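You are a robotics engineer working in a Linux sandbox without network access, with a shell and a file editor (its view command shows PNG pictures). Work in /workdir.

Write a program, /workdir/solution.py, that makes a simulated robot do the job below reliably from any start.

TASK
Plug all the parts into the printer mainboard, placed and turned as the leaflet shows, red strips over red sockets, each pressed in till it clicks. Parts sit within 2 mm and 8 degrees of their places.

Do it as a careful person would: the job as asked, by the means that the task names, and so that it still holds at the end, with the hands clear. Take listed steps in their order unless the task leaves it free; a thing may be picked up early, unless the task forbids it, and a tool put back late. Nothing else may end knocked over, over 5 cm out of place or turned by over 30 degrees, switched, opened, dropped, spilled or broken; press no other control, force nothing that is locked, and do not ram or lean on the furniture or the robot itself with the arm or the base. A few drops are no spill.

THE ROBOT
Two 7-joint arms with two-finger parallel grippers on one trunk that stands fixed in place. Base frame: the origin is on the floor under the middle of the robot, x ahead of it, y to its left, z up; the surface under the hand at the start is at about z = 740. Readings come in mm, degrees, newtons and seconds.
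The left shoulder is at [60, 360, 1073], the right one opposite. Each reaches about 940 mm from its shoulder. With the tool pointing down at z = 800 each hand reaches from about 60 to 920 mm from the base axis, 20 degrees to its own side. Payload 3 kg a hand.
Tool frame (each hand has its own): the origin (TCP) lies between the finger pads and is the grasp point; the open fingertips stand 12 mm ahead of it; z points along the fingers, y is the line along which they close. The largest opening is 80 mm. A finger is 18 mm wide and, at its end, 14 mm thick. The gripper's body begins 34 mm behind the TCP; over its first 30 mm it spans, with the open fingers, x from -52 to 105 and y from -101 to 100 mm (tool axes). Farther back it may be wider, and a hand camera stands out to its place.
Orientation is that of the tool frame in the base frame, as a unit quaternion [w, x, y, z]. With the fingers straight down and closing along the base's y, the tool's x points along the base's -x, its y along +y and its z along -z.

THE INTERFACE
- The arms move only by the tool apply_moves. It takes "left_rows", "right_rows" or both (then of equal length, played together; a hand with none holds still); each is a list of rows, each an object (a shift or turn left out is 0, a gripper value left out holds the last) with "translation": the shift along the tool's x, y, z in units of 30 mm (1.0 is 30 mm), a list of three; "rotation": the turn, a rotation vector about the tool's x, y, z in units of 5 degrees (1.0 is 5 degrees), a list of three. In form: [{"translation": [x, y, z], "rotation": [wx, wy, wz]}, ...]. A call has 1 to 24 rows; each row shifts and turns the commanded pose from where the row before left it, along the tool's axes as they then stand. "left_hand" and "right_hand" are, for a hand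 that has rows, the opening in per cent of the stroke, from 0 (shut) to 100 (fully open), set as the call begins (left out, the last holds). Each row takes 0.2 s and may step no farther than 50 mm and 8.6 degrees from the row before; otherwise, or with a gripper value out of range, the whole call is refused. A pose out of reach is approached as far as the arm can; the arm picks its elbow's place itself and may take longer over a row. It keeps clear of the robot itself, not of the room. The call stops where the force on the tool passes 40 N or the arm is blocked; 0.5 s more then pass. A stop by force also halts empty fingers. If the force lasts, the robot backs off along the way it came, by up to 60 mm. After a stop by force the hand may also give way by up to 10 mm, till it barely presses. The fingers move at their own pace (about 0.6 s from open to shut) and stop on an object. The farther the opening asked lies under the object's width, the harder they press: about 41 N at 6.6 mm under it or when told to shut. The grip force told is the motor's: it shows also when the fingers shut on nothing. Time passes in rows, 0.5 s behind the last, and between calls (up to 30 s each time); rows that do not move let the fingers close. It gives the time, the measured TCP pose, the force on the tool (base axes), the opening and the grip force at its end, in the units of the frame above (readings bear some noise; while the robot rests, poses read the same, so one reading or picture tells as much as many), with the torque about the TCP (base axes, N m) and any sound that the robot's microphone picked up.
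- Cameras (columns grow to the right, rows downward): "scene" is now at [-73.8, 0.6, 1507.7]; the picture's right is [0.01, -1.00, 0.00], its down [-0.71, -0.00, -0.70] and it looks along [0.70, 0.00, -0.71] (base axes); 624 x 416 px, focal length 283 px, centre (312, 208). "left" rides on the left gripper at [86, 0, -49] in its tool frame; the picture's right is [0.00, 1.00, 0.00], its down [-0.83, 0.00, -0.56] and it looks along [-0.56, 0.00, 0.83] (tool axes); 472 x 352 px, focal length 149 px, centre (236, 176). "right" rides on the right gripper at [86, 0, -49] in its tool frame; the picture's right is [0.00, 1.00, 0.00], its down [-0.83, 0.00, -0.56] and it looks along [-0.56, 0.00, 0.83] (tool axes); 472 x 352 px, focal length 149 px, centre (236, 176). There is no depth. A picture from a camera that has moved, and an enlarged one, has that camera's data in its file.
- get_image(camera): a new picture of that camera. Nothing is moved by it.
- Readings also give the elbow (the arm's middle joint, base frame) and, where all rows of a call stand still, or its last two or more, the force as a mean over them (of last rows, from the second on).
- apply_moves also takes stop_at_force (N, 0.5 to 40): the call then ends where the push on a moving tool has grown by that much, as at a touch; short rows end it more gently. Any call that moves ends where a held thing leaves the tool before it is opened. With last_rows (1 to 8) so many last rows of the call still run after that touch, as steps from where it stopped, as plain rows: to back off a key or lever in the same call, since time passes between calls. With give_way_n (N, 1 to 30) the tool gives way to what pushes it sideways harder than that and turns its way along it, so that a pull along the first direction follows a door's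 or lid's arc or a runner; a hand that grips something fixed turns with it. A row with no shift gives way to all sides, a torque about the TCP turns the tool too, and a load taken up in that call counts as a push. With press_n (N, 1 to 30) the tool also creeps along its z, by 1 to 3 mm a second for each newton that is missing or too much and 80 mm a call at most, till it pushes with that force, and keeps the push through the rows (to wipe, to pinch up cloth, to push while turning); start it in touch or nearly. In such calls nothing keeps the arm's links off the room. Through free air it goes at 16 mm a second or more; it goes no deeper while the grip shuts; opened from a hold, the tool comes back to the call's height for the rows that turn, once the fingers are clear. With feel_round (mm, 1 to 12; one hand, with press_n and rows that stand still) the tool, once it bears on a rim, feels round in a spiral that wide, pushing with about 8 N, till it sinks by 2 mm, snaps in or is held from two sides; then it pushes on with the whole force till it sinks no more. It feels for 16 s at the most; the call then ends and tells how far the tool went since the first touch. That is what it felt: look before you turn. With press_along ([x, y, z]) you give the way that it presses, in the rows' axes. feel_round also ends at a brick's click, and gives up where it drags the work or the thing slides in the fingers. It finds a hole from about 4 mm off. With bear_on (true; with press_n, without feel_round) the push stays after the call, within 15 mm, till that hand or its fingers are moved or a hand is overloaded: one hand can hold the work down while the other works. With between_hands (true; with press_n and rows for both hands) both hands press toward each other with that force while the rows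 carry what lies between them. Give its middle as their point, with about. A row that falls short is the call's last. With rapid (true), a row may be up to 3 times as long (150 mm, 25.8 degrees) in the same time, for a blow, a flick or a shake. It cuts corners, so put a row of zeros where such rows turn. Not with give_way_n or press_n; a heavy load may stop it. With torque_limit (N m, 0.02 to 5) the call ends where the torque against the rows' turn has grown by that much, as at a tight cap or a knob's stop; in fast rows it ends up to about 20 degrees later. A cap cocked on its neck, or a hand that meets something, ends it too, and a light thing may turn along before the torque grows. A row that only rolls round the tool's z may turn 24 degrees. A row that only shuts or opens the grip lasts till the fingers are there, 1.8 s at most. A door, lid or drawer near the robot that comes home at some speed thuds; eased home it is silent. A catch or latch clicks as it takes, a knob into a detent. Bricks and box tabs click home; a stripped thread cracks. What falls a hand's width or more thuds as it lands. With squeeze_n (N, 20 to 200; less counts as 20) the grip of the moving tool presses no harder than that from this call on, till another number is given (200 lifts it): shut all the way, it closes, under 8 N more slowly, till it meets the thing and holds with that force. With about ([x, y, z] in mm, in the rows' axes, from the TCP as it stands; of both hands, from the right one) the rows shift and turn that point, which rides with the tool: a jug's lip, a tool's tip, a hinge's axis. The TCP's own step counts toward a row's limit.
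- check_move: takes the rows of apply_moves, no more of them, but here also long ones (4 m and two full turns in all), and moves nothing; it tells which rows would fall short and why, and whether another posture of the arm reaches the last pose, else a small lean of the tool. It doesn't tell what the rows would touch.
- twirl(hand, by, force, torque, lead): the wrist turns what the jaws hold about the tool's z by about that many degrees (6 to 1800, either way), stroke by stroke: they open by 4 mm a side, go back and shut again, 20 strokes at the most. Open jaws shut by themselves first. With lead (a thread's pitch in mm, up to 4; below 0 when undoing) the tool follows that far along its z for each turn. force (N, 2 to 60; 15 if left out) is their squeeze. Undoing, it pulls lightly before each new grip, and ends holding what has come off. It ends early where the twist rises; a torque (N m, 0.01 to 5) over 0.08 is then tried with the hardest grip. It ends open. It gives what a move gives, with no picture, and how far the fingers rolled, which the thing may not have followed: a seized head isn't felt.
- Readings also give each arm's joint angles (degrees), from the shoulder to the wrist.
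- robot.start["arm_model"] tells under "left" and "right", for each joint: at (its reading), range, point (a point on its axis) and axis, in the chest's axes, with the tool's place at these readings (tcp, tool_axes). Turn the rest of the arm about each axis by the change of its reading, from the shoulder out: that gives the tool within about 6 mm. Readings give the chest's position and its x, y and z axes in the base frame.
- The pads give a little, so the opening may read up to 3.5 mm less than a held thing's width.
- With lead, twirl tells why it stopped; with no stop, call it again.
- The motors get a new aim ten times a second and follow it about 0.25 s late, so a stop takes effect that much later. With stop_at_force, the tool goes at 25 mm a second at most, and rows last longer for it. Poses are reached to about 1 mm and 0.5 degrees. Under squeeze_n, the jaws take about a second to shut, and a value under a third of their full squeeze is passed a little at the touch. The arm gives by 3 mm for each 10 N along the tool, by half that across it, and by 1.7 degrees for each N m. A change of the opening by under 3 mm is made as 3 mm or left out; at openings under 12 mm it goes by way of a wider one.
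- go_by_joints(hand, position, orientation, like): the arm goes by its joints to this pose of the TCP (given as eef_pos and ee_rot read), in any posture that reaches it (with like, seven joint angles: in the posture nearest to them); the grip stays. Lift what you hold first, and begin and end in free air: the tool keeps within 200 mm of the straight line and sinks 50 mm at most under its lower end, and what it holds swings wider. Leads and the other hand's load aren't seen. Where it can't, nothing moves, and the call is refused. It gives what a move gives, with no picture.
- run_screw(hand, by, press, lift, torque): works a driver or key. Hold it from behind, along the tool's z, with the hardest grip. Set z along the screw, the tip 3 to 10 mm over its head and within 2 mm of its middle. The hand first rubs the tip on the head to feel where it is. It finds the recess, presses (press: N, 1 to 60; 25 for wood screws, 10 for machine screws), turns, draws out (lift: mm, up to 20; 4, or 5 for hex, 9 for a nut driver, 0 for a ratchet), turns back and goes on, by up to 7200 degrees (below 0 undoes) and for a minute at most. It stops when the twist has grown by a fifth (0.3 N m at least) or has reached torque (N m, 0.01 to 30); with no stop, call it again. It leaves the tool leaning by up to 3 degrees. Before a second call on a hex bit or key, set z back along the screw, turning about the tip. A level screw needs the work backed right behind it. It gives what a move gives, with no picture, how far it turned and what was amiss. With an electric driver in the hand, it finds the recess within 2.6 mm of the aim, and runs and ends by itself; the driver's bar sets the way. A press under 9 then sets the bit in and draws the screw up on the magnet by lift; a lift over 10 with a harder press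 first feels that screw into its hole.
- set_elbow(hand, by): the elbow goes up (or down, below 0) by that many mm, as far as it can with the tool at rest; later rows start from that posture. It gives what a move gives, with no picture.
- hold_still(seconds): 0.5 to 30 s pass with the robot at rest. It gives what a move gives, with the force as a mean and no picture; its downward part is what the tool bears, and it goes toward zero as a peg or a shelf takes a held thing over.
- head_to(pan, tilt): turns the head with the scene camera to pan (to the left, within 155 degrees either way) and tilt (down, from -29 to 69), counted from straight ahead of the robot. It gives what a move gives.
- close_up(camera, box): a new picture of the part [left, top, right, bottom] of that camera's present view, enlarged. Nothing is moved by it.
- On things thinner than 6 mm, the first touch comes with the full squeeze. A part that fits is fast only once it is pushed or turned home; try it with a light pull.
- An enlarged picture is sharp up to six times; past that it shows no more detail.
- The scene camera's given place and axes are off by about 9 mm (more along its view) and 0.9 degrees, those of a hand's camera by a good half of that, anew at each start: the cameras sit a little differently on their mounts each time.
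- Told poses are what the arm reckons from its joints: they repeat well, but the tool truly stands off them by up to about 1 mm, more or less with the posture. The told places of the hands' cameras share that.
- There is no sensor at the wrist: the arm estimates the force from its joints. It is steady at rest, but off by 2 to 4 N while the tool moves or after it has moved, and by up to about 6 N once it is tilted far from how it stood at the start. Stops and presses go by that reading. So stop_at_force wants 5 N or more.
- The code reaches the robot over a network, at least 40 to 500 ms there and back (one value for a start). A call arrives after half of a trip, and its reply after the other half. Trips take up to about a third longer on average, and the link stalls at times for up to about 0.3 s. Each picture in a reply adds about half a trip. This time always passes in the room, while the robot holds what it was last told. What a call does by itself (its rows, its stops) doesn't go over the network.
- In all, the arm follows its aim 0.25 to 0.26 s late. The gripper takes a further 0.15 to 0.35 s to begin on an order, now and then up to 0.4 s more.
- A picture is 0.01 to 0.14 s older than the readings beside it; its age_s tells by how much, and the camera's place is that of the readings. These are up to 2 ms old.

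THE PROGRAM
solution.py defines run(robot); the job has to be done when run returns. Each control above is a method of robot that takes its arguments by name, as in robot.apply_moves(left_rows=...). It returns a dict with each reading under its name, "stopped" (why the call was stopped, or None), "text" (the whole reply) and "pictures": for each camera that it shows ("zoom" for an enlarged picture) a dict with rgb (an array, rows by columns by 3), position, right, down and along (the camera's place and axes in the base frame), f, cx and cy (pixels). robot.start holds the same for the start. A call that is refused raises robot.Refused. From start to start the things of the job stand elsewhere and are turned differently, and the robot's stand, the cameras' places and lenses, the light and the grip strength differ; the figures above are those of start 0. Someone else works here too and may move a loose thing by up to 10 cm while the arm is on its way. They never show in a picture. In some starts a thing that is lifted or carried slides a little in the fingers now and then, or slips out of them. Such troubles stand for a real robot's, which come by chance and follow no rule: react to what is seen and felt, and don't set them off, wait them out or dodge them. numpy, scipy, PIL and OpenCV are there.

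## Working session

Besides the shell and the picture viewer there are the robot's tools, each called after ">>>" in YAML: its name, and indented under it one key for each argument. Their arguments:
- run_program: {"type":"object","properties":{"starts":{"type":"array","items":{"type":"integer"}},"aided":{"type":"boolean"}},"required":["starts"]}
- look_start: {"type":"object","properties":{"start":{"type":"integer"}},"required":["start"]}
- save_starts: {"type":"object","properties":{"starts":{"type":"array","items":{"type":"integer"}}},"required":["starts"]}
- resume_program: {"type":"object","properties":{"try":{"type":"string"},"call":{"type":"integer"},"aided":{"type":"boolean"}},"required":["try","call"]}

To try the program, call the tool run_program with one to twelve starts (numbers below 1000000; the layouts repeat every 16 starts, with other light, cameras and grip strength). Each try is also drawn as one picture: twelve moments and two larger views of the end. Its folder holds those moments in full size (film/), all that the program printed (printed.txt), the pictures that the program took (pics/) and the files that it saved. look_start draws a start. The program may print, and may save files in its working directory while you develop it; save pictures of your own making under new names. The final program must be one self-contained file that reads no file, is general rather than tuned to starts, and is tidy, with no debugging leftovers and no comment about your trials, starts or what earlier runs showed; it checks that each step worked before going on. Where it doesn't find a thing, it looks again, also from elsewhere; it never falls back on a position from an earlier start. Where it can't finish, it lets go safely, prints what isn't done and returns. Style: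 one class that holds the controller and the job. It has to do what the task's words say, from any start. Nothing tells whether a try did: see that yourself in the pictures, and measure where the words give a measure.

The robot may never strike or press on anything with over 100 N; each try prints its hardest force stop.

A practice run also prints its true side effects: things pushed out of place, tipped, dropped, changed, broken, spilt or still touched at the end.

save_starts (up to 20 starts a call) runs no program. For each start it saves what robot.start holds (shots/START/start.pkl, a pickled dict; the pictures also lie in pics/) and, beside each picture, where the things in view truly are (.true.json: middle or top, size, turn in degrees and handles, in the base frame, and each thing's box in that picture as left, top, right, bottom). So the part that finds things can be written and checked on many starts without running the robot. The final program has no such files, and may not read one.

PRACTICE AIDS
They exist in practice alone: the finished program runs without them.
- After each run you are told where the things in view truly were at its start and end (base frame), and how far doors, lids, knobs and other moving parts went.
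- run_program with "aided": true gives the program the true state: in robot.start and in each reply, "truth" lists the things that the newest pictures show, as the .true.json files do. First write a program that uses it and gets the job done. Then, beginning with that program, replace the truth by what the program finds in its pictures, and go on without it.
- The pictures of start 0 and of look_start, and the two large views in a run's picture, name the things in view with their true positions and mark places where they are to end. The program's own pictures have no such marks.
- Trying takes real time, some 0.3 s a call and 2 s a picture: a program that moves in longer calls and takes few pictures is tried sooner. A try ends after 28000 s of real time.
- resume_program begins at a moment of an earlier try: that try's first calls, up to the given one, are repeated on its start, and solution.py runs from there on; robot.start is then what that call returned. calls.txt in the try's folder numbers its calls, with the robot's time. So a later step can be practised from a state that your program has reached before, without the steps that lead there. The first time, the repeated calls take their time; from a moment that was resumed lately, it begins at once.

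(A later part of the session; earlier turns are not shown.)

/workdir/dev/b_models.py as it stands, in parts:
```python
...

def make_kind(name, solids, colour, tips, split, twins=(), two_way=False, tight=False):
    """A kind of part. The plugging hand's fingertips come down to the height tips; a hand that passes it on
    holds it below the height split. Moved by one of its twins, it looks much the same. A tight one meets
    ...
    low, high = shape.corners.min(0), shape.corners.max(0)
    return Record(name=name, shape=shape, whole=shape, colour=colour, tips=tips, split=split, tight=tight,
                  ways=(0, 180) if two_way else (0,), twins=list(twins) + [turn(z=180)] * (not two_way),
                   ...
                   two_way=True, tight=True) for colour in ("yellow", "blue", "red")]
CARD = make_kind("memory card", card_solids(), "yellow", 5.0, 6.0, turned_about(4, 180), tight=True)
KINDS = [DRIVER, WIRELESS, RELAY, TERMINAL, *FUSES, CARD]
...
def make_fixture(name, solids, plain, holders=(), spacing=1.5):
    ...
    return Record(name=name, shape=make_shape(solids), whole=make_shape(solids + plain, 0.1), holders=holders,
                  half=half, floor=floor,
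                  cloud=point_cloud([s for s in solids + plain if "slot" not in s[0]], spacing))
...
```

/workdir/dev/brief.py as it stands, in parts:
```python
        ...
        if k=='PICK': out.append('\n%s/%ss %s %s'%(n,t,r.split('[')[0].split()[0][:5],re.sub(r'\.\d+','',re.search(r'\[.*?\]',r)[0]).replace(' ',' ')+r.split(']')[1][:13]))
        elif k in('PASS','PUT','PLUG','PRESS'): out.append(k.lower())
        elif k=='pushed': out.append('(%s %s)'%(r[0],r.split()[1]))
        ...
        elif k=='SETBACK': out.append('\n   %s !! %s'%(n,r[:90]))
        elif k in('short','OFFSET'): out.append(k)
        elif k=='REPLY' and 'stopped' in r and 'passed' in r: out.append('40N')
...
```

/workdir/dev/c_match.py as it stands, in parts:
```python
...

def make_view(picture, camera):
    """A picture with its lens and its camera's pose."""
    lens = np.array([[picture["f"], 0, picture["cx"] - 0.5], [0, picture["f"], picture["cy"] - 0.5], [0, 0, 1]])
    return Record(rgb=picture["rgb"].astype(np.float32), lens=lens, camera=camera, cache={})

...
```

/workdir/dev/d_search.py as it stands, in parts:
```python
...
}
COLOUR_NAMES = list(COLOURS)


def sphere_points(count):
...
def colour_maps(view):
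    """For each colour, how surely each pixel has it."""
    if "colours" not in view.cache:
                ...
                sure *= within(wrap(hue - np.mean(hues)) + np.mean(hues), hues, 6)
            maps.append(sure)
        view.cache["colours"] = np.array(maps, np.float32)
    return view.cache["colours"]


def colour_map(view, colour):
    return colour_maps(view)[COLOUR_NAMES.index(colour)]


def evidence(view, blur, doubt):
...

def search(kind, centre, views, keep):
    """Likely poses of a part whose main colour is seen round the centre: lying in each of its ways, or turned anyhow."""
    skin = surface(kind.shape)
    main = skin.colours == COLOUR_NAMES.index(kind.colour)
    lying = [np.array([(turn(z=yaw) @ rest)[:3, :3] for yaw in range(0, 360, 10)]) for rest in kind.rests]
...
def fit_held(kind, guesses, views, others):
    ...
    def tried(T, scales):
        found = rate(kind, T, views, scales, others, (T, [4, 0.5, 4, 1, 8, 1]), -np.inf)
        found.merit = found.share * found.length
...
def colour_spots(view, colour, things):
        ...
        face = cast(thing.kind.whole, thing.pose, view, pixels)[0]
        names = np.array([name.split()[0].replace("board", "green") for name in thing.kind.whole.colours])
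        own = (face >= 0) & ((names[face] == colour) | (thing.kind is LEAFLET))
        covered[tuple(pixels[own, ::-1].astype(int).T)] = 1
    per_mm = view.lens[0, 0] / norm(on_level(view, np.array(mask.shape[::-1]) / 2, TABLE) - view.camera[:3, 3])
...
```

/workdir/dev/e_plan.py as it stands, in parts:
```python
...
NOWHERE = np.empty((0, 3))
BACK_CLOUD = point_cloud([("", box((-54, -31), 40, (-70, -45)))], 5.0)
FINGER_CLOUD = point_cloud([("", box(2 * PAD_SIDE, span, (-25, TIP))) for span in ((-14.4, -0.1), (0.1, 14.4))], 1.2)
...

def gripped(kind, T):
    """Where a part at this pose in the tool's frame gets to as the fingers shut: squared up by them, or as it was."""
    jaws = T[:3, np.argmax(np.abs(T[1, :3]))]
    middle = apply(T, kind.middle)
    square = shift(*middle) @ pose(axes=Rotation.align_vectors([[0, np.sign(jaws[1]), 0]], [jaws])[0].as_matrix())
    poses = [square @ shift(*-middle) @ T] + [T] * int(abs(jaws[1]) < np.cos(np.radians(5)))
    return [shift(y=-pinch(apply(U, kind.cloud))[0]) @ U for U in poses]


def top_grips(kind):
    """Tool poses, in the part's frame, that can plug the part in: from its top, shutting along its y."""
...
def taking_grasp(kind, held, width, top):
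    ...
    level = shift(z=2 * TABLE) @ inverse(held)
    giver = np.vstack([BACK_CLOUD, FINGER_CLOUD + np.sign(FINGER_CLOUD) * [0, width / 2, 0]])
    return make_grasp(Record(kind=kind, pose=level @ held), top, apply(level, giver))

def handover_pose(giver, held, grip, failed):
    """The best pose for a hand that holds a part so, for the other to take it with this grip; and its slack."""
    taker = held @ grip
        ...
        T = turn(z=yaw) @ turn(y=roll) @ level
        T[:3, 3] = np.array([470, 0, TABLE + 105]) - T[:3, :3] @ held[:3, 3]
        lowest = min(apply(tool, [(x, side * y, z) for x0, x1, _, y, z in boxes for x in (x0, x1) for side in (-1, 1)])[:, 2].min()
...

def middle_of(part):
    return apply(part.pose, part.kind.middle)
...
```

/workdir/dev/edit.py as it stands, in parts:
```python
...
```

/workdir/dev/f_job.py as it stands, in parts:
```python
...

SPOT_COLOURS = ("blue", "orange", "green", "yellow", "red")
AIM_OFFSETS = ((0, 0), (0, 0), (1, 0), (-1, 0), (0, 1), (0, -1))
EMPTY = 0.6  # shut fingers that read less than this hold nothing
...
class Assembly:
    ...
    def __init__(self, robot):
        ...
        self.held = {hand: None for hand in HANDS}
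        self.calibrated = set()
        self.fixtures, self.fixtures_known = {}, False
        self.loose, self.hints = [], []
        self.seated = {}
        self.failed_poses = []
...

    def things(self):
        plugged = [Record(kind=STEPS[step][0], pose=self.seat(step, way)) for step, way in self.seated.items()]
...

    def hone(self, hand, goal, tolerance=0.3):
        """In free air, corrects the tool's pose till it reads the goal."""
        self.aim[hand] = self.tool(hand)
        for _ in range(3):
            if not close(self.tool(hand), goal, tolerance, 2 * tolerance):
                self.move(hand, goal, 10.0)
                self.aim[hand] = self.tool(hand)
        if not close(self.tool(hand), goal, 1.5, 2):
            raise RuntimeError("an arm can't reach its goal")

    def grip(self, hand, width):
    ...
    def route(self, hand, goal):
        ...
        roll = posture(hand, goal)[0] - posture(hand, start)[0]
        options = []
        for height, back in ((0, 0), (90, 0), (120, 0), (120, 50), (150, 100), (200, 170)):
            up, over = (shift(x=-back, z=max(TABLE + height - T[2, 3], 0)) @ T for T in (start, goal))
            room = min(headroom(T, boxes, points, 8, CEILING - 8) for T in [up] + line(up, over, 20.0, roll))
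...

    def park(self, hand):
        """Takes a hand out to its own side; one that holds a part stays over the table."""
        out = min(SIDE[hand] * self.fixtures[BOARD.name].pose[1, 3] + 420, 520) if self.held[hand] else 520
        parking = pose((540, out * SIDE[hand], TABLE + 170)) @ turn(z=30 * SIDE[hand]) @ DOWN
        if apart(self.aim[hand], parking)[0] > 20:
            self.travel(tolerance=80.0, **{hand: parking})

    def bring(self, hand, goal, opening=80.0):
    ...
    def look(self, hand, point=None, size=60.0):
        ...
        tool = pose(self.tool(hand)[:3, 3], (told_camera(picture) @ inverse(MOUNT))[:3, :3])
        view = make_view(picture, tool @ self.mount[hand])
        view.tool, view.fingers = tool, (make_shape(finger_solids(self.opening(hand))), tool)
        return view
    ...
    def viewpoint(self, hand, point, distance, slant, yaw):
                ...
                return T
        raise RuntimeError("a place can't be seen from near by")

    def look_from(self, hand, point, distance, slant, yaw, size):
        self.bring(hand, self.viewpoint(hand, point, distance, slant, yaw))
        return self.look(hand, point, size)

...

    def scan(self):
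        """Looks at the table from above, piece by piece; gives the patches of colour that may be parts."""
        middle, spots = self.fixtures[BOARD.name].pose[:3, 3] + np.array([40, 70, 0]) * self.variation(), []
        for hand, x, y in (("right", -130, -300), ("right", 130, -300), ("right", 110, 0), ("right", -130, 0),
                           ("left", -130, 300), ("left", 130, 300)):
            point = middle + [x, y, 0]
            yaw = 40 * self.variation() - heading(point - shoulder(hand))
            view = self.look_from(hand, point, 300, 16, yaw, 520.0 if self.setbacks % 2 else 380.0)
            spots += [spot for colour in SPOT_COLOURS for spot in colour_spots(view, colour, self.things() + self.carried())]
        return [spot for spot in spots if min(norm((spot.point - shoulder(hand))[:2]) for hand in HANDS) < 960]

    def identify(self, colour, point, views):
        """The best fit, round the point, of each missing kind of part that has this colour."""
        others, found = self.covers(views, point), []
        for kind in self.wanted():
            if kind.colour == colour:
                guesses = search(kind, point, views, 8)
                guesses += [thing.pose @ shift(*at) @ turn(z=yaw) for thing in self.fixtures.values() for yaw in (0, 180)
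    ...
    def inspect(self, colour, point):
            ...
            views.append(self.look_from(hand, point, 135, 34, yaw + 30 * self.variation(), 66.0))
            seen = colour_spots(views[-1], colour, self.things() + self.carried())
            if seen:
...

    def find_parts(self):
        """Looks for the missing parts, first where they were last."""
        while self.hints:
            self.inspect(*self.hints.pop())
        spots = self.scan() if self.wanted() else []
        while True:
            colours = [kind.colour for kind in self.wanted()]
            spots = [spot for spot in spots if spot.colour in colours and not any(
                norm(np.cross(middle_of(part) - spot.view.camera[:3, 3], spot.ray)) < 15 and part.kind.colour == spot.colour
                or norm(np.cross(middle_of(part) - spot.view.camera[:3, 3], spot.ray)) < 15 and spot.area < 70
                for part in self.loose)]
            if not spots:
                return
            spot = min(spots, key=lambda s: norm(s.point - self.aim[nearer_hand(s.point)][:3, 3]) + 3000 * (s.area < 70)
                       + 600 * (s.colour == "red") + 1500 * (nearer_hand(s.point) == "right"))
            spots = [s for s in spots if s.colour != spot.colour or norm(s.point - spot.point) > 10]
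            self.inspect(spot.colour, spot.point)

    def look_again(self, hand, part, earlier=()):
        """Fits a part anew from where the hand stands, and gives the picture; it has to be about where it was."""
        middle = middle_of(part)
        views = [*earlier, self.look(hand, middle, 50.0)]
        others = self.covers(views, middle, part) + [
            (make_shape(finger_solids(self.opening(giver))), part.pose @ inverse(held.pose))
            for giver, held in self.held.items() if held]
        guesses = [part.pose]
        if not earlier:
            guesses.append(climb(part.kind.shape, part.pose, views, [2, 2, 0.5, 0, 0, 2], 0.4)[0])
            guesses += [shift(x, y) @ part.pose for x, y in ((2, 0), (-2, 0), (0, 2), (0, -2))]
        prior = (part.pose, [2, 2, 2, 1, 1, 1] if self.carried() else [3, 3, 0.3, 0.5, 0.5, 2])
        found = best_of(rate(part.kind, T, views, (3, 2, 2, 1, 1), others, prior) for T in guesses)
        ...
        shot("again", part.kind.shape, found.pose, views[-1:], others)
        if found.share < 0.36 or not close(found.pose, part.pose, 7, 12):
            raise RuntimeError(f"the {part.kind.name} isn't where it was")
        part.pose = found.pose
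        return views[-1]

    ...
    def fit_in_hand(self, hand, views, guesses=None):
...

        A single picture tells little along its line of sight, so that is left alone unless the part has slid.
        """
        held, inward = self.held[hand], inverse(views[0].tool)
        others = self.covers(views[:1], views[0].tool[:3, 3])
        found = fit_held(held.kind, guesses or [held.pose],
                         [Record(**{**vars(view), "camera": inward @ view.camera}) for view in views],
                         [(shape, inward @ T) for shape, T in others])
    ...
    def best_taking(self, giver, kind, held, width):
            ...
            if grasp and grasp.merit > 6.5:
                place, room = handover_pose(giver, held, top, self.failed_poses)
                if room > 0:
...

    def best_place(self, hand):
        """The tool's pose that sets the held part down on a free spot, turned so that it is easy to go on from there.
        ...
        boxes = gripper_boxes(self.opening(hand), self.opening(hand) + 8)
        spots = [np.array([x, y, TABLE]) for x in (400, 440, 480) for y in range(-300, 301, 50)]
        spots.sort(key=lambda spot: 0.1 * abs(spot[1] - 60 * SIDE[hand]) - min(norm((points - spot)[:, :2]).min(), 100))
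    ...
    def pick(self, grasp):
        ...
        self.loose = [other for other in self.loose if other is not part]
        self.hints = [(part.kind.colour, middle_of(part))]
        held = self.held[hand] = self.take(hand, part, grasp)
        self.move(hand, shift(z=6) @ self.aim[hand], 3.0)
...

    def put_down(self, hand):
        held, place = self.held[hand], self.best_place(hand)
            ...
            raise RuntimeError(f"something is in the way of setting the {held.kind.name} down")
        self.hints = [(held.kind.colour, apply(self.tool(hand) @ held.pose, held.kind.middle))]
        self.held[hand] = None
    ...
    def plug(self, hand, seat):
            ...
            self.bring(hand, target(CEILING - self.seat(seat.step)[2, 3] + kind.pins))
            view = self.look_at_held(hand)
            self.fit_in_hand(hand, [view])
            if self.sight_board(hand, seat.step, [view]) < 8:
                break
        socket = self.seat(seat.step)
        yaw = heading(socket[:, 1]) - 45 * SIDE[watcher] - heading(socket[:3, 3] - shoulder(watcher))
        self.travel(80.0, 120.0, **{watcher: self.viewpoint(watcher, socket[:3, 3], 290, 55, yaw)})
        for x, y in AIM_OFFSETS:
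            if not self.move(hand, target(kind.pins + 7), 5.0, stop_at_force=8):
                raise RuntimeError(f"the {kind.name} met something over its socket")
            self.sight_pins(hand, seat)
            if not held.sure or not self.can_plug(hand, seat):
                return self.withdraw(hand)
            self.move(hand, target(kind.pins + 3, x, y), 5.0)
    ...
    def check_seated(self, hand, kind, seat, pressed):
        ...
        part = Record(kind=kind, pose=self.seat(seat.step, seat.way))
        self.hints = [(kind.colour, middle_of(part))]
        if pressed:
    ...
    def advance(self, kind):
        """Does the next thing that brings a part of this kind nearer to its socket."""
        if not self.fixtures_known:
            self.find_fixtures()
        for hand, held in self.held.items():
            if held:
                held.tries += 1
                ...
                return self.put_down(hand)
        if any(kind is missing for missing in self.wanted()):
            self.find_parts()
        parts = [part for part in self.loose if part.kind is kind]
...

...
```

View /tmp/m.png

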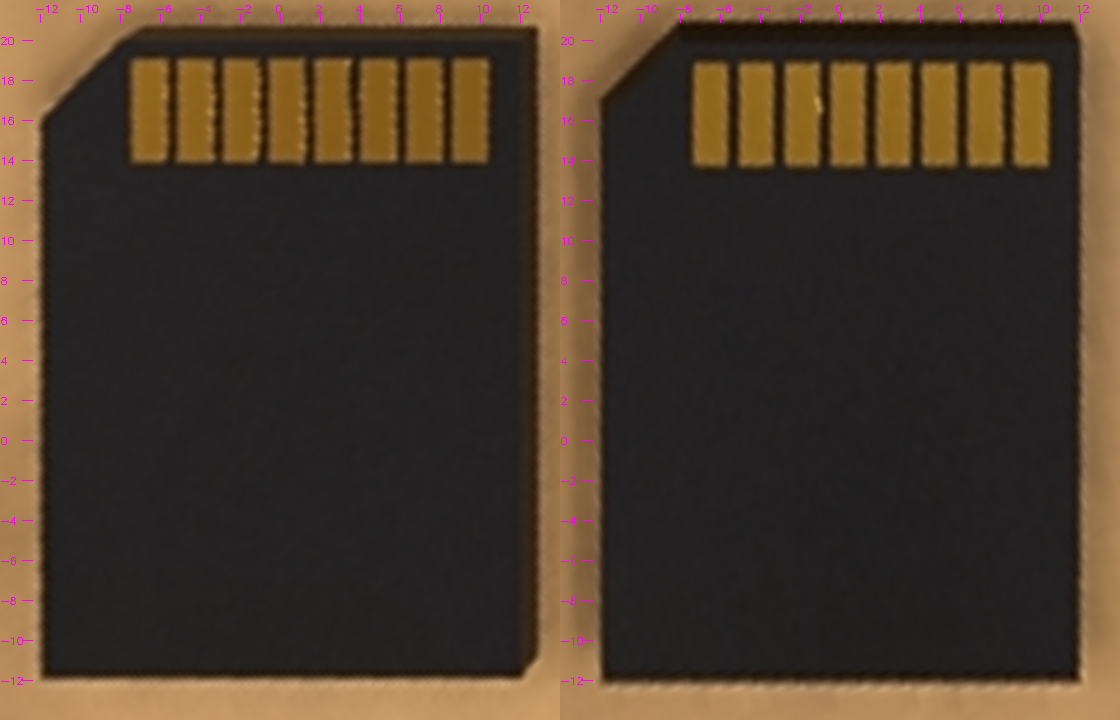

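```bash
cd /workdir/dev
python3 - <<'E'
from edit import *
func('b_models.py','card_solids','''
def card_solids():
    outline = [(-12, 20), (12, 20), (12, -8), (8, -12), (-12, -12)]
    contacts = [("gold mark", box(1.8, (1.07, 1.12), (-11.1, -5.8)) + [2.29 * k - 9.6, 0, 0]) for k in range(8)]
    return [("black", np.array([(x, y, z) for x, z in outline for y in (-1.07, 1.07)])),
            ("yellow mark", box(20.2, (-1.12, -1.07), (0.5, 18.1)))] + contacts
''')
s=open('d_search.py').read()
s+='''

def table_edges(view, middle):
    """The near edge (x) and the right and left ones (y) of the table, whose wood is seen before the middle."""
    xs, ys = middle[0] - np.arange(100, 700, 5.0), middle[1] + np.arange(-900, 901, 5.0)
    grid = np.stack(np.broadcast_arrays(xs[:, None], ys, TABLE), -1)
    rgb = cv2.remap(cv2.GaussianBlur(view.rgb, (0, 0), 1), project(view, grid).astype(np.float32), None, cv2.INTER_LINEAR)
    tint = rgb / (rgb.sum(2, keepdims=True) + 1)
    wood = norm(tint - np.median(tint[:20, 120:-120], (0, 1))) < 0.045
    rows = np.argmax(np.cumsum(wood[:, 90:-90].mean(1) - 0.7))
    across = np.cumsum(wood[:rows + 1].mean(0) - 0.4)
    return Record(near=xs[rows], right=ys[np.argmin(across)], left=ys[np.argmax(across)])
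'''
open('d_search.py','w').write(s)
E
python3 - <<'E'
from tools import *
from f_job import *
import json
out=[]
for s in range(16):
    st=pickle.load(open(f'../shots/{s}/start.pkl','rb')); p=st['pictures']['scene']; v=make_view(p,told_camera(p))
    e=table_edges(v,(640,40)); out.append('%d: %d %d %d'%(s,e.near,e.right,e.left))
for d in sorted(glob.glob('../runs/01[25]_*')):
    p=loadlog(d)[0][2]['pictures']['scene']; e=table_edges(make_view(p,told_camera(p)),(640,40)); out.append('%s(%d): %d %d %d'%(d[-2:],int(d[-2:])%16,e.near,e.right,e.left))
print(' | '.join(out))
E
```

```text
0: 295 -555 675 | 1: 225 -555 625 | 2: 240 -605 600 | 3: 230 -560 655 | 4: 280 -565 645 | 5: 380 -615 605 | 6: 295 -560 645 | 7: 240 -555 645 | 8: 260 -600 575 | 9: 240 -630 595 | 10: 350 -560 660 | 11: 335 -500 695 | 12: 270 -440 735 | 13: 245 -590 600 | 14: 230 -540 650 | 15: 235 -550 625 | 44(12): 270 -430 765 | 45(13): 245 -620 585 | 46(14): 230 -525 665 | 47(15): 235 -570 635 | 48(0): 280 -555 665 | 49(1): 230 -580 620 | 50(2): 235 -620 595 | 51(3): 245 -565 665 | 52(4): 300 -575 645 | 53(5): 375 -605 615 | 54(6): 285 -570 650 | 55(7): 225 -565 645
```

```bash
cd /workdir && python3 dev/brief.py runs/012_start47 725 830 | grep -E 'inspect|->|SETB' | head -12; python3 dev/pics.py runs/012_start47 735-775
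```

```text
[730 1070] SETBACK terminal block a move was stopped: stopped in row 3 (left hand): the held thing left the tool; the commanded pose is now the measured one
[751 1109] inspect green [600.7 60. 750. ] []
[769 1138] inspect blue [605.32 289.43 758.86] [('blue fuse', (0.72), 116)]
[769 1138] -> blue fuse [604.8 289.45 756.14] 0.57
[773 1144] inspect yellow [555.44 199.44 766.36] [('memory card', (0.83), 123)]
[773 1144] -> memory card [556.48 199.45 760.01] 0.15
[777 1149] inspect red [541.69 170.76 745.28] [('red fuse', (0.69), 135)]
[777 1149] -> red fuse [543.41 168.87 750.34] 109.67
[781 1154] inspect green [577.09 101.3 750. ] [('terminal block', (0.21), 12)]
[781 1154] SETBACK terminal block no terminal block is found that can be taken
[794 1175] SETBACK yellow fuse there is no place to set the yellow fuse down
[810 1203] SETBACK yellow fuse there is no place to set the yellow fuse down
```

View /tmp/m.png

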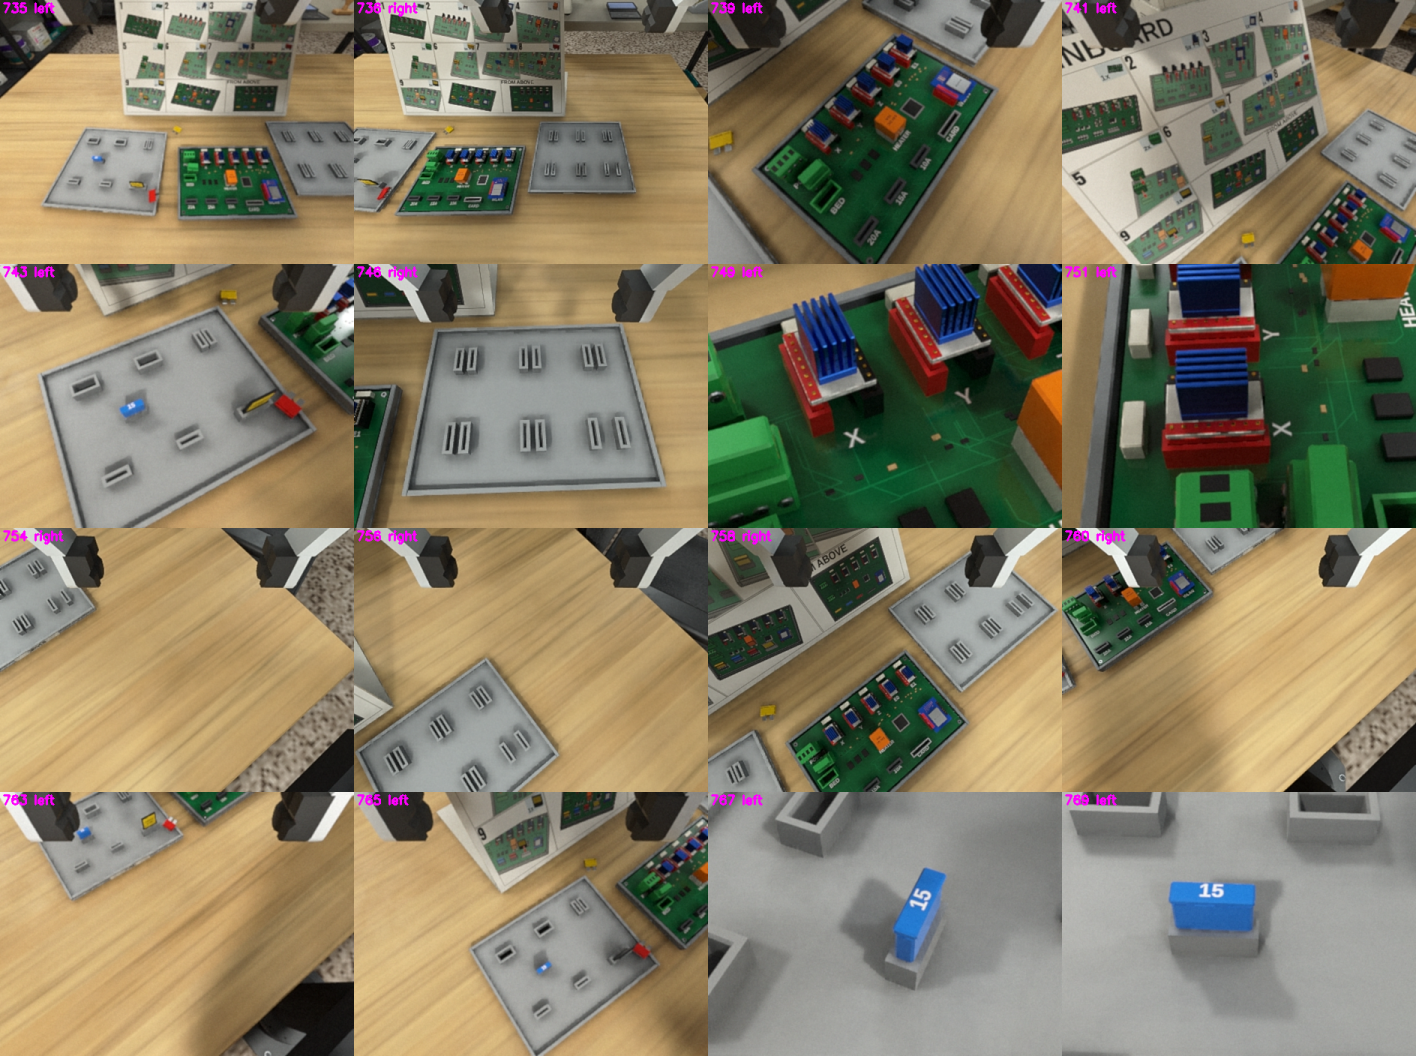

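```bash
cd /workdir/dev && cat >> offline.py <<'E'
def view_at(j,L,k):
    """The view of the close_up call at index k of a log."""
    n,a,o=L[k]; hand=a['camera']; p=o['pictures']['zoom']
    r=[x[2] for x in L[:k] if hand+'_eef_pos' in x[2]][-1]
    tool=pose(r[hand+'_eef_pos'],(told_camera(p)@inverse(MOUNT))[:3,:3]); v=make_view(p,tool@j.mount[hand])
    v.tool,v.fingers=tool,(make_shape(finger_solids(r[hand+'_grip_width'])),tool); return v
E
python3 - <<'E' | head -40
from tools import *
from offline import *
import re
for d in sorted(glob.glob('../runs/01[25]_*')):
    j=job(d); L=loadlog(d)
    ks=[int(m[1])-1 for m in re.finditer(r'\[(\d+) \d+\] SEATED terminal',open(d+'/debug.txt').read())]
    if not ks: continue
    k=ks[-1]; v=view_at(j,L,k)
    px=np.stack(np.meshgrid(np.arange(0,472,3.),np.arange(0,352,3.)),-1).reshape(-1,2)
    B=j.fixtures['mainboard'].pose; fb,nb=cast(BOARD.whole,B,v,px); ft=np.zeros(len(px),bool)
    for s in (7,8):
        if s in j.seated: f,n=cast(TERMINAL.shape,j.seat(s),v,px); ft|=(f>=0)&(TERMINAL.shape.colours[f]=='green')&(n>nb)
    onb=(fb>=0)&(BOARD.whole.colours[fb]=='board')&~ft
    hsv=cv2.cvtColor(cv2.GaussianBlur(v.rgb,(0,0),.7)/255,cv2.COLOR_RGB2HSV)[px[:,1].astype(int),px[:,0].astype(int)]
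    g=(hsv[:,0]>85)&(hsv[:,0]<180)&(hsv[:,1]>.25)
    f=lambda m:' '.join(str(np.percentile(hsv[m&g,c]*(1,100,100)[c],[10,50,90]).round().astype(int)) for c in range(3))
    print(d[-2:],'T',f(ft),' B',f(onb))
E
```

```text
45 T [129 132 139] [61 73 86] [17 24 47]  B [130 140 144] [56 73 89] [10 22 27]
46 T [131 134 135] [60 71 80] [28 35 56]  B [135 142 146] [54 72 91] [17 24 30]
47 T [129 132 133] [56 69 78] [21 42 52]  B [135 140 145] [64 72 87] [15 23 30]
48 T [123 125 130] [44 62 66] [32 40 57]  B [112 129 140] [33 48 80] [16 25 31]
49 T [126 130 131] [56 70 79] [25 35 54]  B [128 139 142] [60 74 91] [16 27 35]
50 T [119 123 126] [46 61 67] [29 46 66]  B [103 132 140] [36 62 80] [18 31 40]
51 T [131 134 135] [58 70 78] [21 43 52]  B [138 143 146] [56 69 77] [16 28 35]
52 T [122 129 131] [54 68 79] [27 38 51]  B [129 139 142] [58 76 89] [15 25 32]
53 T [122 128 132] [60 69 74] [18 28 47]  B [100 132 142] [44 63 85] [ 8 16 29]
54 T [136 138 139] [57 70 80] [24 38 61]  B [139 147 149] [64 72 90] [18 30 39]
55 T [116 128 130] [50 68 76] [26 44 67]  B [125 138 142] [49 69 87] [21 37 45]
```

```bash
cd /workdir/dev && python3 - <<'E' | head -40
from tools import *
from offline import *
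import re
for d in sorted(glob.glob('../runs/01[25]_*')):
    txt=open(d+'/debug.txt').read()
    ms=list(re.finditer(r'\[(\d+) \d+\] in hand 1 memory card (.*)',txt))
    if not ms: continue
    j=job(d); L=loadlog(d); k=int(ms[0][1])-1; v=view_at(j,L,k); inw=inverse(v.tool)
    v.camera=inw@v.camera; oth=[(v.fingers[0],np.eye(4))]; out=[]
    for top in top_grips(CARD):
        T=inverse(top); f=rate(CARD,T,[v],(2,2,1,1),oth,(T,[4,.5,4,1,8,1]),-np.inf); g=fit_held(CARD,[T],[v],oth)
        out.append('narrow %.2f %.0f %s | wide %.2f %.0f %s %.0f'%(f.share,f.length,(f.pose-T)[:3,3].round(1),g.share,g.length,(apply(g.pose,CARD.middle)-apply(T,CARD.middle)).round(1),apart(g.pose,T)[1]))
    print(d[-2:],out[0])
E
```

```text
48 narrow 0.38 32 [-0.2  0.4 -1. ] | wide 0.81 49 [-9.6  0.5  2.7] 21
49 narrow 0.56 48 [-0.7  0.2 -0.9] | wide 0.75 41 [-2.   0.2 -0.4] 1
50 narrow 0.79 62 [-0.7 -0.2  0.9] | wide 0.79 62 [-0.8 -0.2  0.9] 1
51 narrow 0.60 48 [-0.1 -0.1 -0. ] | wide 0.60 48 [-0.  -0.1 -0. ] 0
52 narrow 0.70 53 [-0.2 -0.   0.1] | wide 0.81 48 [-2.  -0.  -0.3] 1
53 narrow 0.76 63 [0.7 0.3 0.2] | wide 0.79 70 [0.5 0.3 1.5] 2
54 narrow 0.75 57 [-0.2  0.1  0. ] | wide 0.91 54 [-2.6  0.1  1.3] 1
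55 narrow 0.50 38 [-0.1  0.1 -0. ] | wide 0.66 32 [-4.5  0.  -0.5] 10
```

```bash
cd /workdir/dev && python3 - <<'E'
from edit import *
# ---- models
f='b_models.py'
sub(f,'''def make_kind(name, solids, colour, tips, split, twins=(), two_way=False, tight=False):
    """A kind of part. The plugging''','''def make_kind(name, solids, colours, tips, split, twins=(), two_way=False, tight=False):
    """A kind of part, which is spotted by one of its colours. The plugging''')
sub(f,"whole=shape, colour=colour, tips","whole=shape, colours=colours.split(), tips")
sub(f,'card_solids(), "yellow", 5.0','card_solids(), "yellow gold", 5.0')
sub(f,'''    """A kind of part, which is spotted by one of its colours. The plugging hand's fingertips come down to the height tips; a hand that passes it on
    holds it below the height split. Moved by one of its twins, it looks much the same. A tight one meets
    its socket's springs at the mouth, any other only near its seat."""''','''    """A kind of part, which is spotted by one of its colours.

    The plugging hand's fingertips come down to the height tips; a hand that passes it on holds it below the
    height split. Moved by one of its twins, it looks much the same. A tight one meets its socket's springs at
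    the mouth, any other only near its seat.
    """''')
# ---- match / search
f='c_match.py'
sub(f,'''def make_view(picture, camera):
    """A picture with its lens and its camera's pose."""''','''def make_view(picture, camera, board=None):
    """A picture with its lens, its camera's pose and, if known, the board's."""''')
sub(f,"lens=lens, camera=camera, cache={})","lens=lens, camera=camera, board=board, cache={})")
f='d_search.py'
sub(f,'''            maps.append(sure)
''','''            maps.append(sure)
        if view.board is not None:
            green = maps[COLOUR_NAMES.index("green")]
            rows, columns = np.nonzero(green)
            flat = apply(inverse(view.board), on_level(view, np.c_[columns, rows], TABLE + 12))[:, :2]
            on_board = tuple(np.c_[rows, columns][np.all(np.abs(flat) < BOARD.half + 4, 1)].T)
            if len(on_board[0]):
                green[on_board] *= within(value[on_board], (1.5 * np.median(value[on_board]), 2), 0.06)
''')
sub(f,'''"""For each colour, how surely each pixel has it."""''','''"""For each colour, how surely each pixel has it; on the board, only what is brighter than it counts as green."""''')
sub(f,"def search(kind, centre, views, keep):","def search(kind, colour, centre, views, keep):")
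sub(f,"a part whose main colour is seen round","a part whose colour is seen round")
sub(f,"COLOUR_NAMES.index(kind.colour)","COLOUR_NAMES.index(colour)")
sub(f,'''        names = np.array([name.split()[0].replace("board", "green") for name in thing.kind.whole.colours])
        own = (face >= 0) & ((names[face] == colour) | (thing.kind is LEAFLET))
''','''        alike = np.array([bool({*name.split()} & {colour, *ALIKE.get(colour, ())}) for name in thing.kind.whole.colours])
        own = (face >= 0) & (alike[face] | (thing.kind is LEAFLET))
''')
sub(f,"COLOUR_NAMES = list(COLOURS)\n",'COLOUR_NAMES = list(COLOURS)\nALIKE = {"gold": ("yellow", "orange"), "green": ("mark",)}\n')
sub(f,"(T, [4, 0.5, 4, 1, 8, 1])","(T, [4, 0.5, 4, 1.5, 8, 1.5])")
func(f,'table_edges','''
def table_edges(view):
    """The near edge (x) and the right and left ones (y) of the table, from a picture that shows them."""
    xs, ys = np.arange(540, 0, -5.0), np.arange(-900, 901, 5.0)
    grid = project(view, np.stack(np.broadcast_arrays(xs[:, None], ys, TABLE), -1)).astype(np.float32)
    rgb = cv2.remap(cv2.GaussianBlur(view.rgb, (0, 0), 1), grid, None, cv2.INTER_LINEAR)
    tint = rgb / (rgb.sum(2, keepdims=True) + 1)
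    wood = norm(tint - np.median(tint[:20, np.abs(ys) < 300], (0, 1))) < 0.045
    rows = np.argmax(np.cumsum(wood[:, np.abs(ys) < 420].mean(1) - 0.7))
    across = np.cumsum(wood[:rows + 1].mean(0) - 0.4)
    return Record(near=xs[rows], right=ys[np.argmin(across)], left=ys[np.argmax(across)])
''')
sub('b_models.py',"half=half, floor=floor,","half=np.array(half), floor=floor,")
# ---- plan
f='e_plan.py'
sub(f,'''BACK_CLOUD = point_cloud([("", box((-54, -31), 40, (-70, -45)))], 5.0)''',
'''BODY_CLOUD = point_cloud([("", box((-54, -31), 40, (-70, -45))), ("", box((31, 105), 40, (-70, -34))),
                          ("", box(62, 202, (-70, -34)))], 6.0)''')
sub(f,"np.vstack([BACK_CLOUD, FINGER","np.vstack([BODY_CLOUD, FINGER")
func(f,'gripped','''
def gripped(kind, T):
    """Where a part at this pose in the tool's frame may get to as the fingers shut: squared up by them, or not quite."""
    jaws = T[:3, np.argmax(np.abs(T[1, :3]))]
    middle = apply(T, kind.middle)
    square = Rotation.align_vectors([[0, np.sign(jaws[1]), 0]], [jaws])[0].as_rotvec(degrees=True)
    shares = np.linspace(1, 0, 1 + int(norm(square) / 6))
    poses = [shift(*middle) @ turn(*share * square) @ shift(*-middle) @ T for share in shares]
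    return [shift(y=-pinch(apply(U, kind.cloud))[0]) @ U for U in poses]
''')
sub(f,'''def handover_pose(giver, held, grip, failed):
    """The best pose for a hand that holds a part so, for the other to take it with this grip; and its slack."""''',
'''def handover_pose(giver, held, grip, point, failed):
    """The best pose for a hand to hold a part out at the point, for the other to take with this grip; and its slack."""''')
sub(f,"np.array([470, 0, TABLE + 105]) - T[:3, :3]","point - T[:3, :3]")
sub(f,'''def middle_of(part):''','''def sweeps(part, points):
    """Level pushes with the shut fingers that get a part farther from what stands round it.

    Gives the tool's poses before and after each, and the room that the part gains.
    """
    cloud, middle, boxes = apply(part.pose, part.kind.cloud[::3]), middle_of(part), gripper_boxes(0, 0)
    low, high = cloud[:, 2].min(), cloud[:, 2].max()
    points = points[points[:, 2] > low + 1]

    def room(point):
        return (norm((points - point)[:, :2]) - 0.5 * (points[:, 2] - low)).min(initial=45)

    for course, length in itertools.product(range(0, 360, 30), (20, 40, 70)):
        frame = shift(*middle[:2]) @ turn(z=course)
        own, others = apply(inverse(frame), cloud), apply(inverse(frame), points)
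        gain = room(apply(frame, (length, 0, 0))) - room(middle)
        lane = np.all((others > [0, own[:, 1].min() + 1, 0]) & (others < own.max(0) + [length, -1, 0]), 1)
        if gain < 4 or lane.any():
            continue
        for yaw, lean in itertools.product(range(0, 360, 30), (0, -16, 16, -32, 32, -48, 48)):
            T = turn(z=yaw) @ DOWN @ turn(y=lean)
            tip = apply(T, box(2 * PAD_SIDE, 28.8, (TIP - 1, TIP)))
            T[:3, 3] = np.array([own[:, 0].min() - 2, 0, low + min(0.25 * (high - low), 3)]) - [
                tip[:, 0].max(), tip[:, 1].mean(), tip[:, 2].min()]
            path = [frame @ shift(x) @ T for x in np.linspace(0, length + 2, 2 + length // 15)]
            if (headroom(path[0], boxes, cloud, 0.5, 0) > 0
                    and all(headroom(U, boxes, points, 1.5) > 0 for U in path)):
                yield path[0], path[-1], gain


def middle_of(part):''')
# ---- job
f='f_job.py'
sub(f,'SPOT_COLOURS = ("blue", "orange", "green", "yellow", "red")\n','')
sub(f,'''        self.calibrated = set()
''','''        self.calibrated = set()
        scene = robot.start["pictures"]["scene"]
        self.table = table_edges(make_view(scene, told_camera(scene)))
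''')
method(f,'hone','''
    def hone(self, hand, goal, tolerance=0.3):
        """In free air, corrects the tool's pose till it reads the goal."""
        for enough in (tolerance, tolerance, tolerance, 0.7, 1.0, 1.5, 2.0):
            self.aim[hand] = self.tool(hand)
            if close(self.tool(hand), goal, enough, 2 * enough):
                return
            self.move(hand, goal, 10.0)
        raise RuntimeError("an arm can't reach its goal")
''')
method(f,'park','''
    def park(self, hand):
        """Takes an empty hand out to its own side."""
        parking = pose((540, 520 * SIDE[hand], TABLE + 170)) @ turn(z=30 * SIDE[hand]) @ DOWN
        if apart(self.aim[hand], parking)[0] > 20 and not self.held[hand]:
            self.travel(tolerance=80.0, **{hand: parking})
''')
sub(f,"        view = make_view(picture, tool @ self.mount[hand])\n","        view = make_view(picture, tool @ self.mount[hand], self.fixtures[BOARD.name].pose if self.fixtures_known else None)\n")
sub(f,'''        raise RuntimeError("a place can't be seen from near by")

    def look_from(self, hand, point, distance, slant, yaw, size):
        self.bring(hand, self.viewpoint(hand, point, distance, slant, yaw))
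''','''        return pose((*(shoulder(hand) + 480 * unit((point - shoulder(hand)) * [1, 1, 0]))[:2], TABLE + 300)) @ turn(z=azimuth) @ DOWN

    def look_from(self, hand, point, distance, slant, yaw, size):
        self.bring(hand, self.viewpoint(hand, point, distance, slant, yaw))
''')
method(f,'scan','''
    def scan(self):
        """Looks at the table from above, piece by piece; gives the patches of colour that may be missing parts."""
        table, spots = self.table, []
        colours = {colour for kind in self.wanted() for colour in kind.colours}
        rows = [table.near + 150, table.near + 380, min(table.near + 590, 880)]
        for y, xs in ((-410, rows), (-140, rows[::-1]), (140, rows), (410, rows[::-1])):
            hand = "left" if y > 0 else "right"
            for x in xs:
                point = np.array([x, y + (table.left + table.right) / 2, TABLE]) + np.array([40, 60, 0]) * self.variation()
                yaw = 40 * self.variation() - heading(point - shoulder(hand))
                view = self.look_from(hand, point, 300, 16, yaw, 340.0)
                spots += [spot for colour in colours for spot in colour_spots(view, colour, self.things())]
        return [spot for spot in spots if table.near - 20 < spot.point[0] and table.right - 20 < spot.point[1] < table.left + 20
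                and min(norm((spot.point - shoulder(hand))[:2]) for hand in HANDS) < 960]
''')
sub(f,'''            if kind.colour == colour:
                guesses = search(kind, point, views, 8)''','''            if colour in kind.colours:
                guesses = search(kind, colour, point, views, 8)''')
sub(f,"seen = colour_spots(views[-1], colour, self.things() + self.carried())","seen = colour_spots(views[-1], colour, self.things())")
method(f,'find_parts','''
    def find_parts(self):
        """Looks for the missing parts: first where they were last, then all over the table."""
        board = self.fixtures[BOARD.name]
        if self.seated:
            self.locate(board, "left")
        while self.hints:
            self.inspect(*self.hints.pop())
        spots = self.scan() if self.wanted() else []

        def explained(spot):
            return any(norm(np.cross(middle_of(part) - spot.view.camera[:3, 3], spot.ray)) < 15
                       and (spot.colour in part.kind.colours or spot.colour == "gold" or spot.area < 70) for part in self.loose)

        def effort(spot):
            hand = nearer_hand(spot.point)
            on_board = np.all(np.abs(apply(inverse(board.pose), spot.point)[:2]) < board.kind.half)
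            doubtful = (spot.area < 70) + (spot.colour == "gold") + (spot.colour == "green" and on_board)
            return (norm(spot.point - self.aim[hand][:3, 3]) + 3000 * doubtful
                    + 600 * (spot.colour == "red") + 1500 * (hand == "right"))

        while True:
            spots = [spot for spot in spots
                     if any(spot.colour in kind.colours for kind in self.wanted()) and not explained(spot)]
            if not spots:
                return
            spot = min(spots, key=effort)
            spots = [other for other in spots if other.colour != spot.colour or norm(other.point - spot.point) > 12]
            self.inspect(spot.colour, spot.point)
''')
sub(f,'''        if found.share < 0.36 or not close(found.pose, part.pose, 7, 12):
            raise RuntimeError(f"the {part.kind.name} isn't where it was")
        part.pose = found.pose
''','''        if found.share < (0.24 if earlier else 0.34) or not close(found.pose, part.pose, 7, 12):
            raise RuntimeError(f"the {part.kind.name} isn't where it was")
        part.pose = found.pose if found.share > 0.34 else part.pose
''')
sub(f,'''        A single picture tells little along its line of sight, so that is left alone unless the part has slid.
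        """
        held, inward''','''        A single picture tells little along its line of sight, so that is left alone unless the part has slid.
        A thin part shows its own hand no more than an edge.
        """
        if len(views) == 1 and self.opening(hand) < 6:
            return
        held, inward''')
sub(f,"handover_pose(giver, held, top, self.failed_poses)","handover_pose(giver, held, top, point, self.failed_poses)")
sub(f,'''        options = []
        for top in top_grips(kind):
            spare = self.best_seat(OTHER''','''        options, point = [], np.array([max(self.table.near + 230, 470), 0, TABLE + 105])
        for top in top_grips(kind):
            spare = self.best_seat(OTHER''')
sub(f,"spots = [np.array([x, y, TABLE]) for x in (400, 440, 480) for y in range(-300, 301, 50)]",
 "spots = [np.array([max(self.table.near + 150, 400) + x, y, TABLE]) for x in (0, 40, 80) for y in range(-300, 301, 50)]")
sub(f,'''    def best_place(self, hand):''','''    def best_sweep(self, part):
        """The best push that gets a part out of a tight spot, if any."""
        options = []
        for start, end, gain in sweeps(part, self.obstacles(middle_of(part), part)):
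            failures = sum(close(start, T, 10, 40) for T in self.failed_poses)
            for hand in HANDS:
                if min(reach(hand, start), reach(hand, end)) > 3 and not failures:
                    options.append(Record(hand=hand, part=part, start=start, end=end, merit=gain - 30 * start[2, 2]))
        return max(options, key=lambda option: option.merit, default=None)

    def best_place(self, hand):''')
sub(f,"self.hints = [(part.kind.colour, middle_of(part))]\n        held = self","self.expect(part.kind, middle_of(part))\n        held = self")
sub(f,"self.hints = [(held.kind.colour, apply(self.tool(hand) @ held.pose, held.kind.middle))]","self.expect(held.kind, apply(self.tool(hand) @ held.pose, held.kind.middle))")
sub(f,"self.hints = [(kind.colour, middle_of(part))]","self.expect(kind, middle_of(part))")
sub(f,"self.hints = [(held.kind.colour, np.array([*(self.tool(hand) @ held.pose)[:2, 3], TABLE + 10]))]","self.expect(held.kind, np.array([*(self.tool(hand) @ held.pose)[:2, 3], TABLE + 10]))")
sub(f,'''    def things(self):''','''    def expect(self, kind, point):
        """Notes where to look first for a part that is out of sight."""
        self.hints = [(kind, colour, point) for colour in kind.colours[::-1]]

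    def things(self):''')
sub(f,'''            self.inspect(*self.hints.pop())
''','''            kind, colour, point = self.hints.pop()
            if any(kind is missing for missing in self.wanted()):
                self.inspect(colour, point)
''')
sub(f,'''    def put_down(self, hand):''','''    def sweep(self, push):
        """Pushes a part along what it lies on."""
        hand, part = push.hand, push.part
        debug("SWEEP", part.kind.name, middle_of(part), hand, push.merit, (push.end - push.start)[:3, 3], push.start[:3, 2])
        self.failed_poses.append(push.start)
        self.bring(hand, hovering(push.start), 30.0)
        self.loose = [other for other in self.loose if other is not part]
        self.expect(part.kind, middle_of(part))
        before = middle_of(part)
        self.look_again(hand, part)
        start, end = (shift(*middle_of(part) - before) @ T for T in (push.start, push.end))
        self.grip(hand, 0)
        if self.approach(hand, start) < 2:
            self.move(hand, end, 4.0, stop_at_force=9)
            self.expect(part.kind, middle_of(part) + (self.tool(hand) - start)[:3, 3])
            self.move(hand, shift(*3 * unit((start - end)[:3, 3])) @ self.aim[hand], 3.0)
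        self.withdraw(hand)

    def put_down(self, hand):''')
sub(f,'''            view = self.look_at_held(hand)
            self.fit_in_hand(hand, [view])
            if self.sight_board(hand, seat.step, [view]) < 8:
                break
''','''            if self.sight_board(hand, seat.step, [self.look_at_held(hand)]) < 8:
                break
''')
sub(f,'''        for x, y in AIM_OFFSETS:
''','''        self.sight_pins(hand, seat)
        for x, y in AIM_OFFSETS:
''')
sub(f,'''        if not self.fixtures_known:
            self.find_fixtures()
        for hand, held in self.held.items():''','''        for hand, held in self.held.items():''')
sub(f,'''        if any(kind is missing for missing in self.wanted()):
            self.find_parts()''','''        if not self.fixtures_known:
            self.find_fixtures()
        if any(kind is missing for missing in self.wanted()):
            self.find_parts()''')
sub(f,'''        grasps = [grasp for grasp in map(self.best_grasp, parts) if grasp]
        if not grasps:
            self.loose = [part for part in self.loose if part.kind is not kind]
            raise RuntimeError(f"no {kind.name} is found that can be taken")
        return self.pick(max(grasps, key=lambda grasp: grasp.merit))''','''        grasp = max(filter(None, map(self.best_grasp, parts)), key=lambda grasp: grasp.merit, default=None)
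        push = next(filter(None, map(self.best_sweep, parts)), None) if not grasp or grasp.merit < 0.5 else None
        if not grasp and not push:
            self.loose = [part for part in self.loose if part.kind is not kind]
            raise RuntimeError(f"no {kind.name} is found that can be taken")
        return self.sweep(push) if push else self.pick(grasp)''')
sub(f,'''        for kind in KINDS:
            self.work_on(kind)''','''        for kind in KINDS + KINDS:
            self.work_on(kind)''')
sub(f,"self.setbacks > setbacks + 8","self.setbacks > setbacks + 10")
sub(f,"range(20 + 8 * len(self.open_steps(kind)))","range(30 + 10 * len(self.open_steps(kind)))")
sub('brief.py',"k in('PASS','PUT','PLUG','PRESS')","k in('PASS','PUT','PLUG','PRESS','SWEEP')")
sub('brief.py',"elif k in('short','OFFSET')","elif k in('OFFSET',)")
E
grep -n "\.colour\b" *.py | grep -v "spot\.\|other\.\|^eval\|^show\|^textset" | head; cd .. && python3 dev/build.py
```

```text
exp_side.py:6:                self.inspect(kind.colour, apply(self.fixtures[FUSE_TRAY.name].pose, np.array(at) + [0, 0, 8]))
1925 lines
```

```bash
cd /workdir/dev && sed -i 's/v=make_view(p,tool@j.mount\[hand\])/v=make_view(p,tool@j.mount[hand],j.fixtures["mainboard"].pose)/' offline.py && cat > t_plan.py <<'E'
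from tools import *
from offline import *
import time
j=job('../runs/015_start53'); j.seated={}; j.loose=[]
print(j.table)
for kind in [DRIVER,WIRELESS,RELAY,TERMINAL,FUSES[0],CARD]:
    for rest in kind.rests:
        out=[]
        for yaw in (10,100,190,280):
            part=Record(kind=kind,pose=shift(540,60,TABLE)@turn(z=yaw)@rest); j.loose=[part]
            g=j.way_to_plug(part,j.obstacles(middle_of(part),part)); out.append('%.1f'%g.merit if g else '-')
        print(kind.name[:8],rest[2,:3].round(1),' '.join(out),end=' | ')
    print()
j=job('../runs/015_start51')
part=Record(kind=FUSES[2],pose=None)
for p in j.loose: print(p.kind.name,middle_of(p))
E
python3 t_plan.py 2>&1 | head -30
```

```text
namespace(near=np.float64(380.0), right=np.float64(-605.0), left=np.float64(615.0))
stepper  [ 1.   0.  -0.3] 11.5 11.5 11.5 11.1 | stepper  [ 0.   1.  -0.3] 11.5 11.5 11.1 11.5 | stepper  [0. 0. 1.] 16.0 15.9 16.0 16.0 | stepper  [-0.  0. -1.] 11.0 11.0 11.0 11.0 | stepper  [-0.  -1.  -0.3] 11.1 11.5 11.5 11.5 | stepper  [-1.   0.  -0.3] 11.5 11.1 11.5 11.5 | 
wireless [0.  0.7 0.7] - - - - | wireless [0. 0. 1.] 12.2 11.2 12.2 12.2 | wireless [-0.  0. -1.] - - - - | 
heater r [1. 0. 0.] 10.9 10.9 10.8 10.5 | heater r [0. 1. 0.] 11.4 11.1 11.0 11.4 | heater r [0. 0. 1.] 16.0 16.0 16.0 16.0 | heater r [-0.  0. -1.] 11.0 11.0 11.0 11.0 | heater r [-0. -1.  0.] 11.0 11.4 11.4 11.1 | heater r [-1.  0.  0.] 10.8 10.5 10.9 10.9 | 
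terminal [1. 0. 0.] 10.9 7.2 10.9 10.9 | terminal [0. 1. 0.] - 10.9 10.9 10.9 | terminal [0. 0. 1.] 16.0 16.0 16.0 16.0 | terminal [-0.  0. -1.] 10.9 10.9 10.9 10.9 | terminal [-0. -1.  0.] 10.9 10.9 - 10.9 | terminal [-1.  0.  0.] 10.9 10.9 10.9 7.2 | 
yellow f [1. 0. 0.] 9.9 9.9 9.9 9.5 | yellow f [0. 1. 0.] 7.6 7.6 7.3 7.6 | yellow f [-0.  0. -1.] 9.6 9.6 9.6 9.6 | yellow f [-0. -1.  0.] 7.3 7.7 7.7 7.7 | yellow f [-1.  0.  0.] 9.9 9.5 9.9 9.9 | 
memory c [0. 1. 0.] - - - - | memory c [-0. -1.  0.] - - - - | 
terminal block [323.02  20.58 752.02]
red fuse [830.18 302.23 742.38]
```

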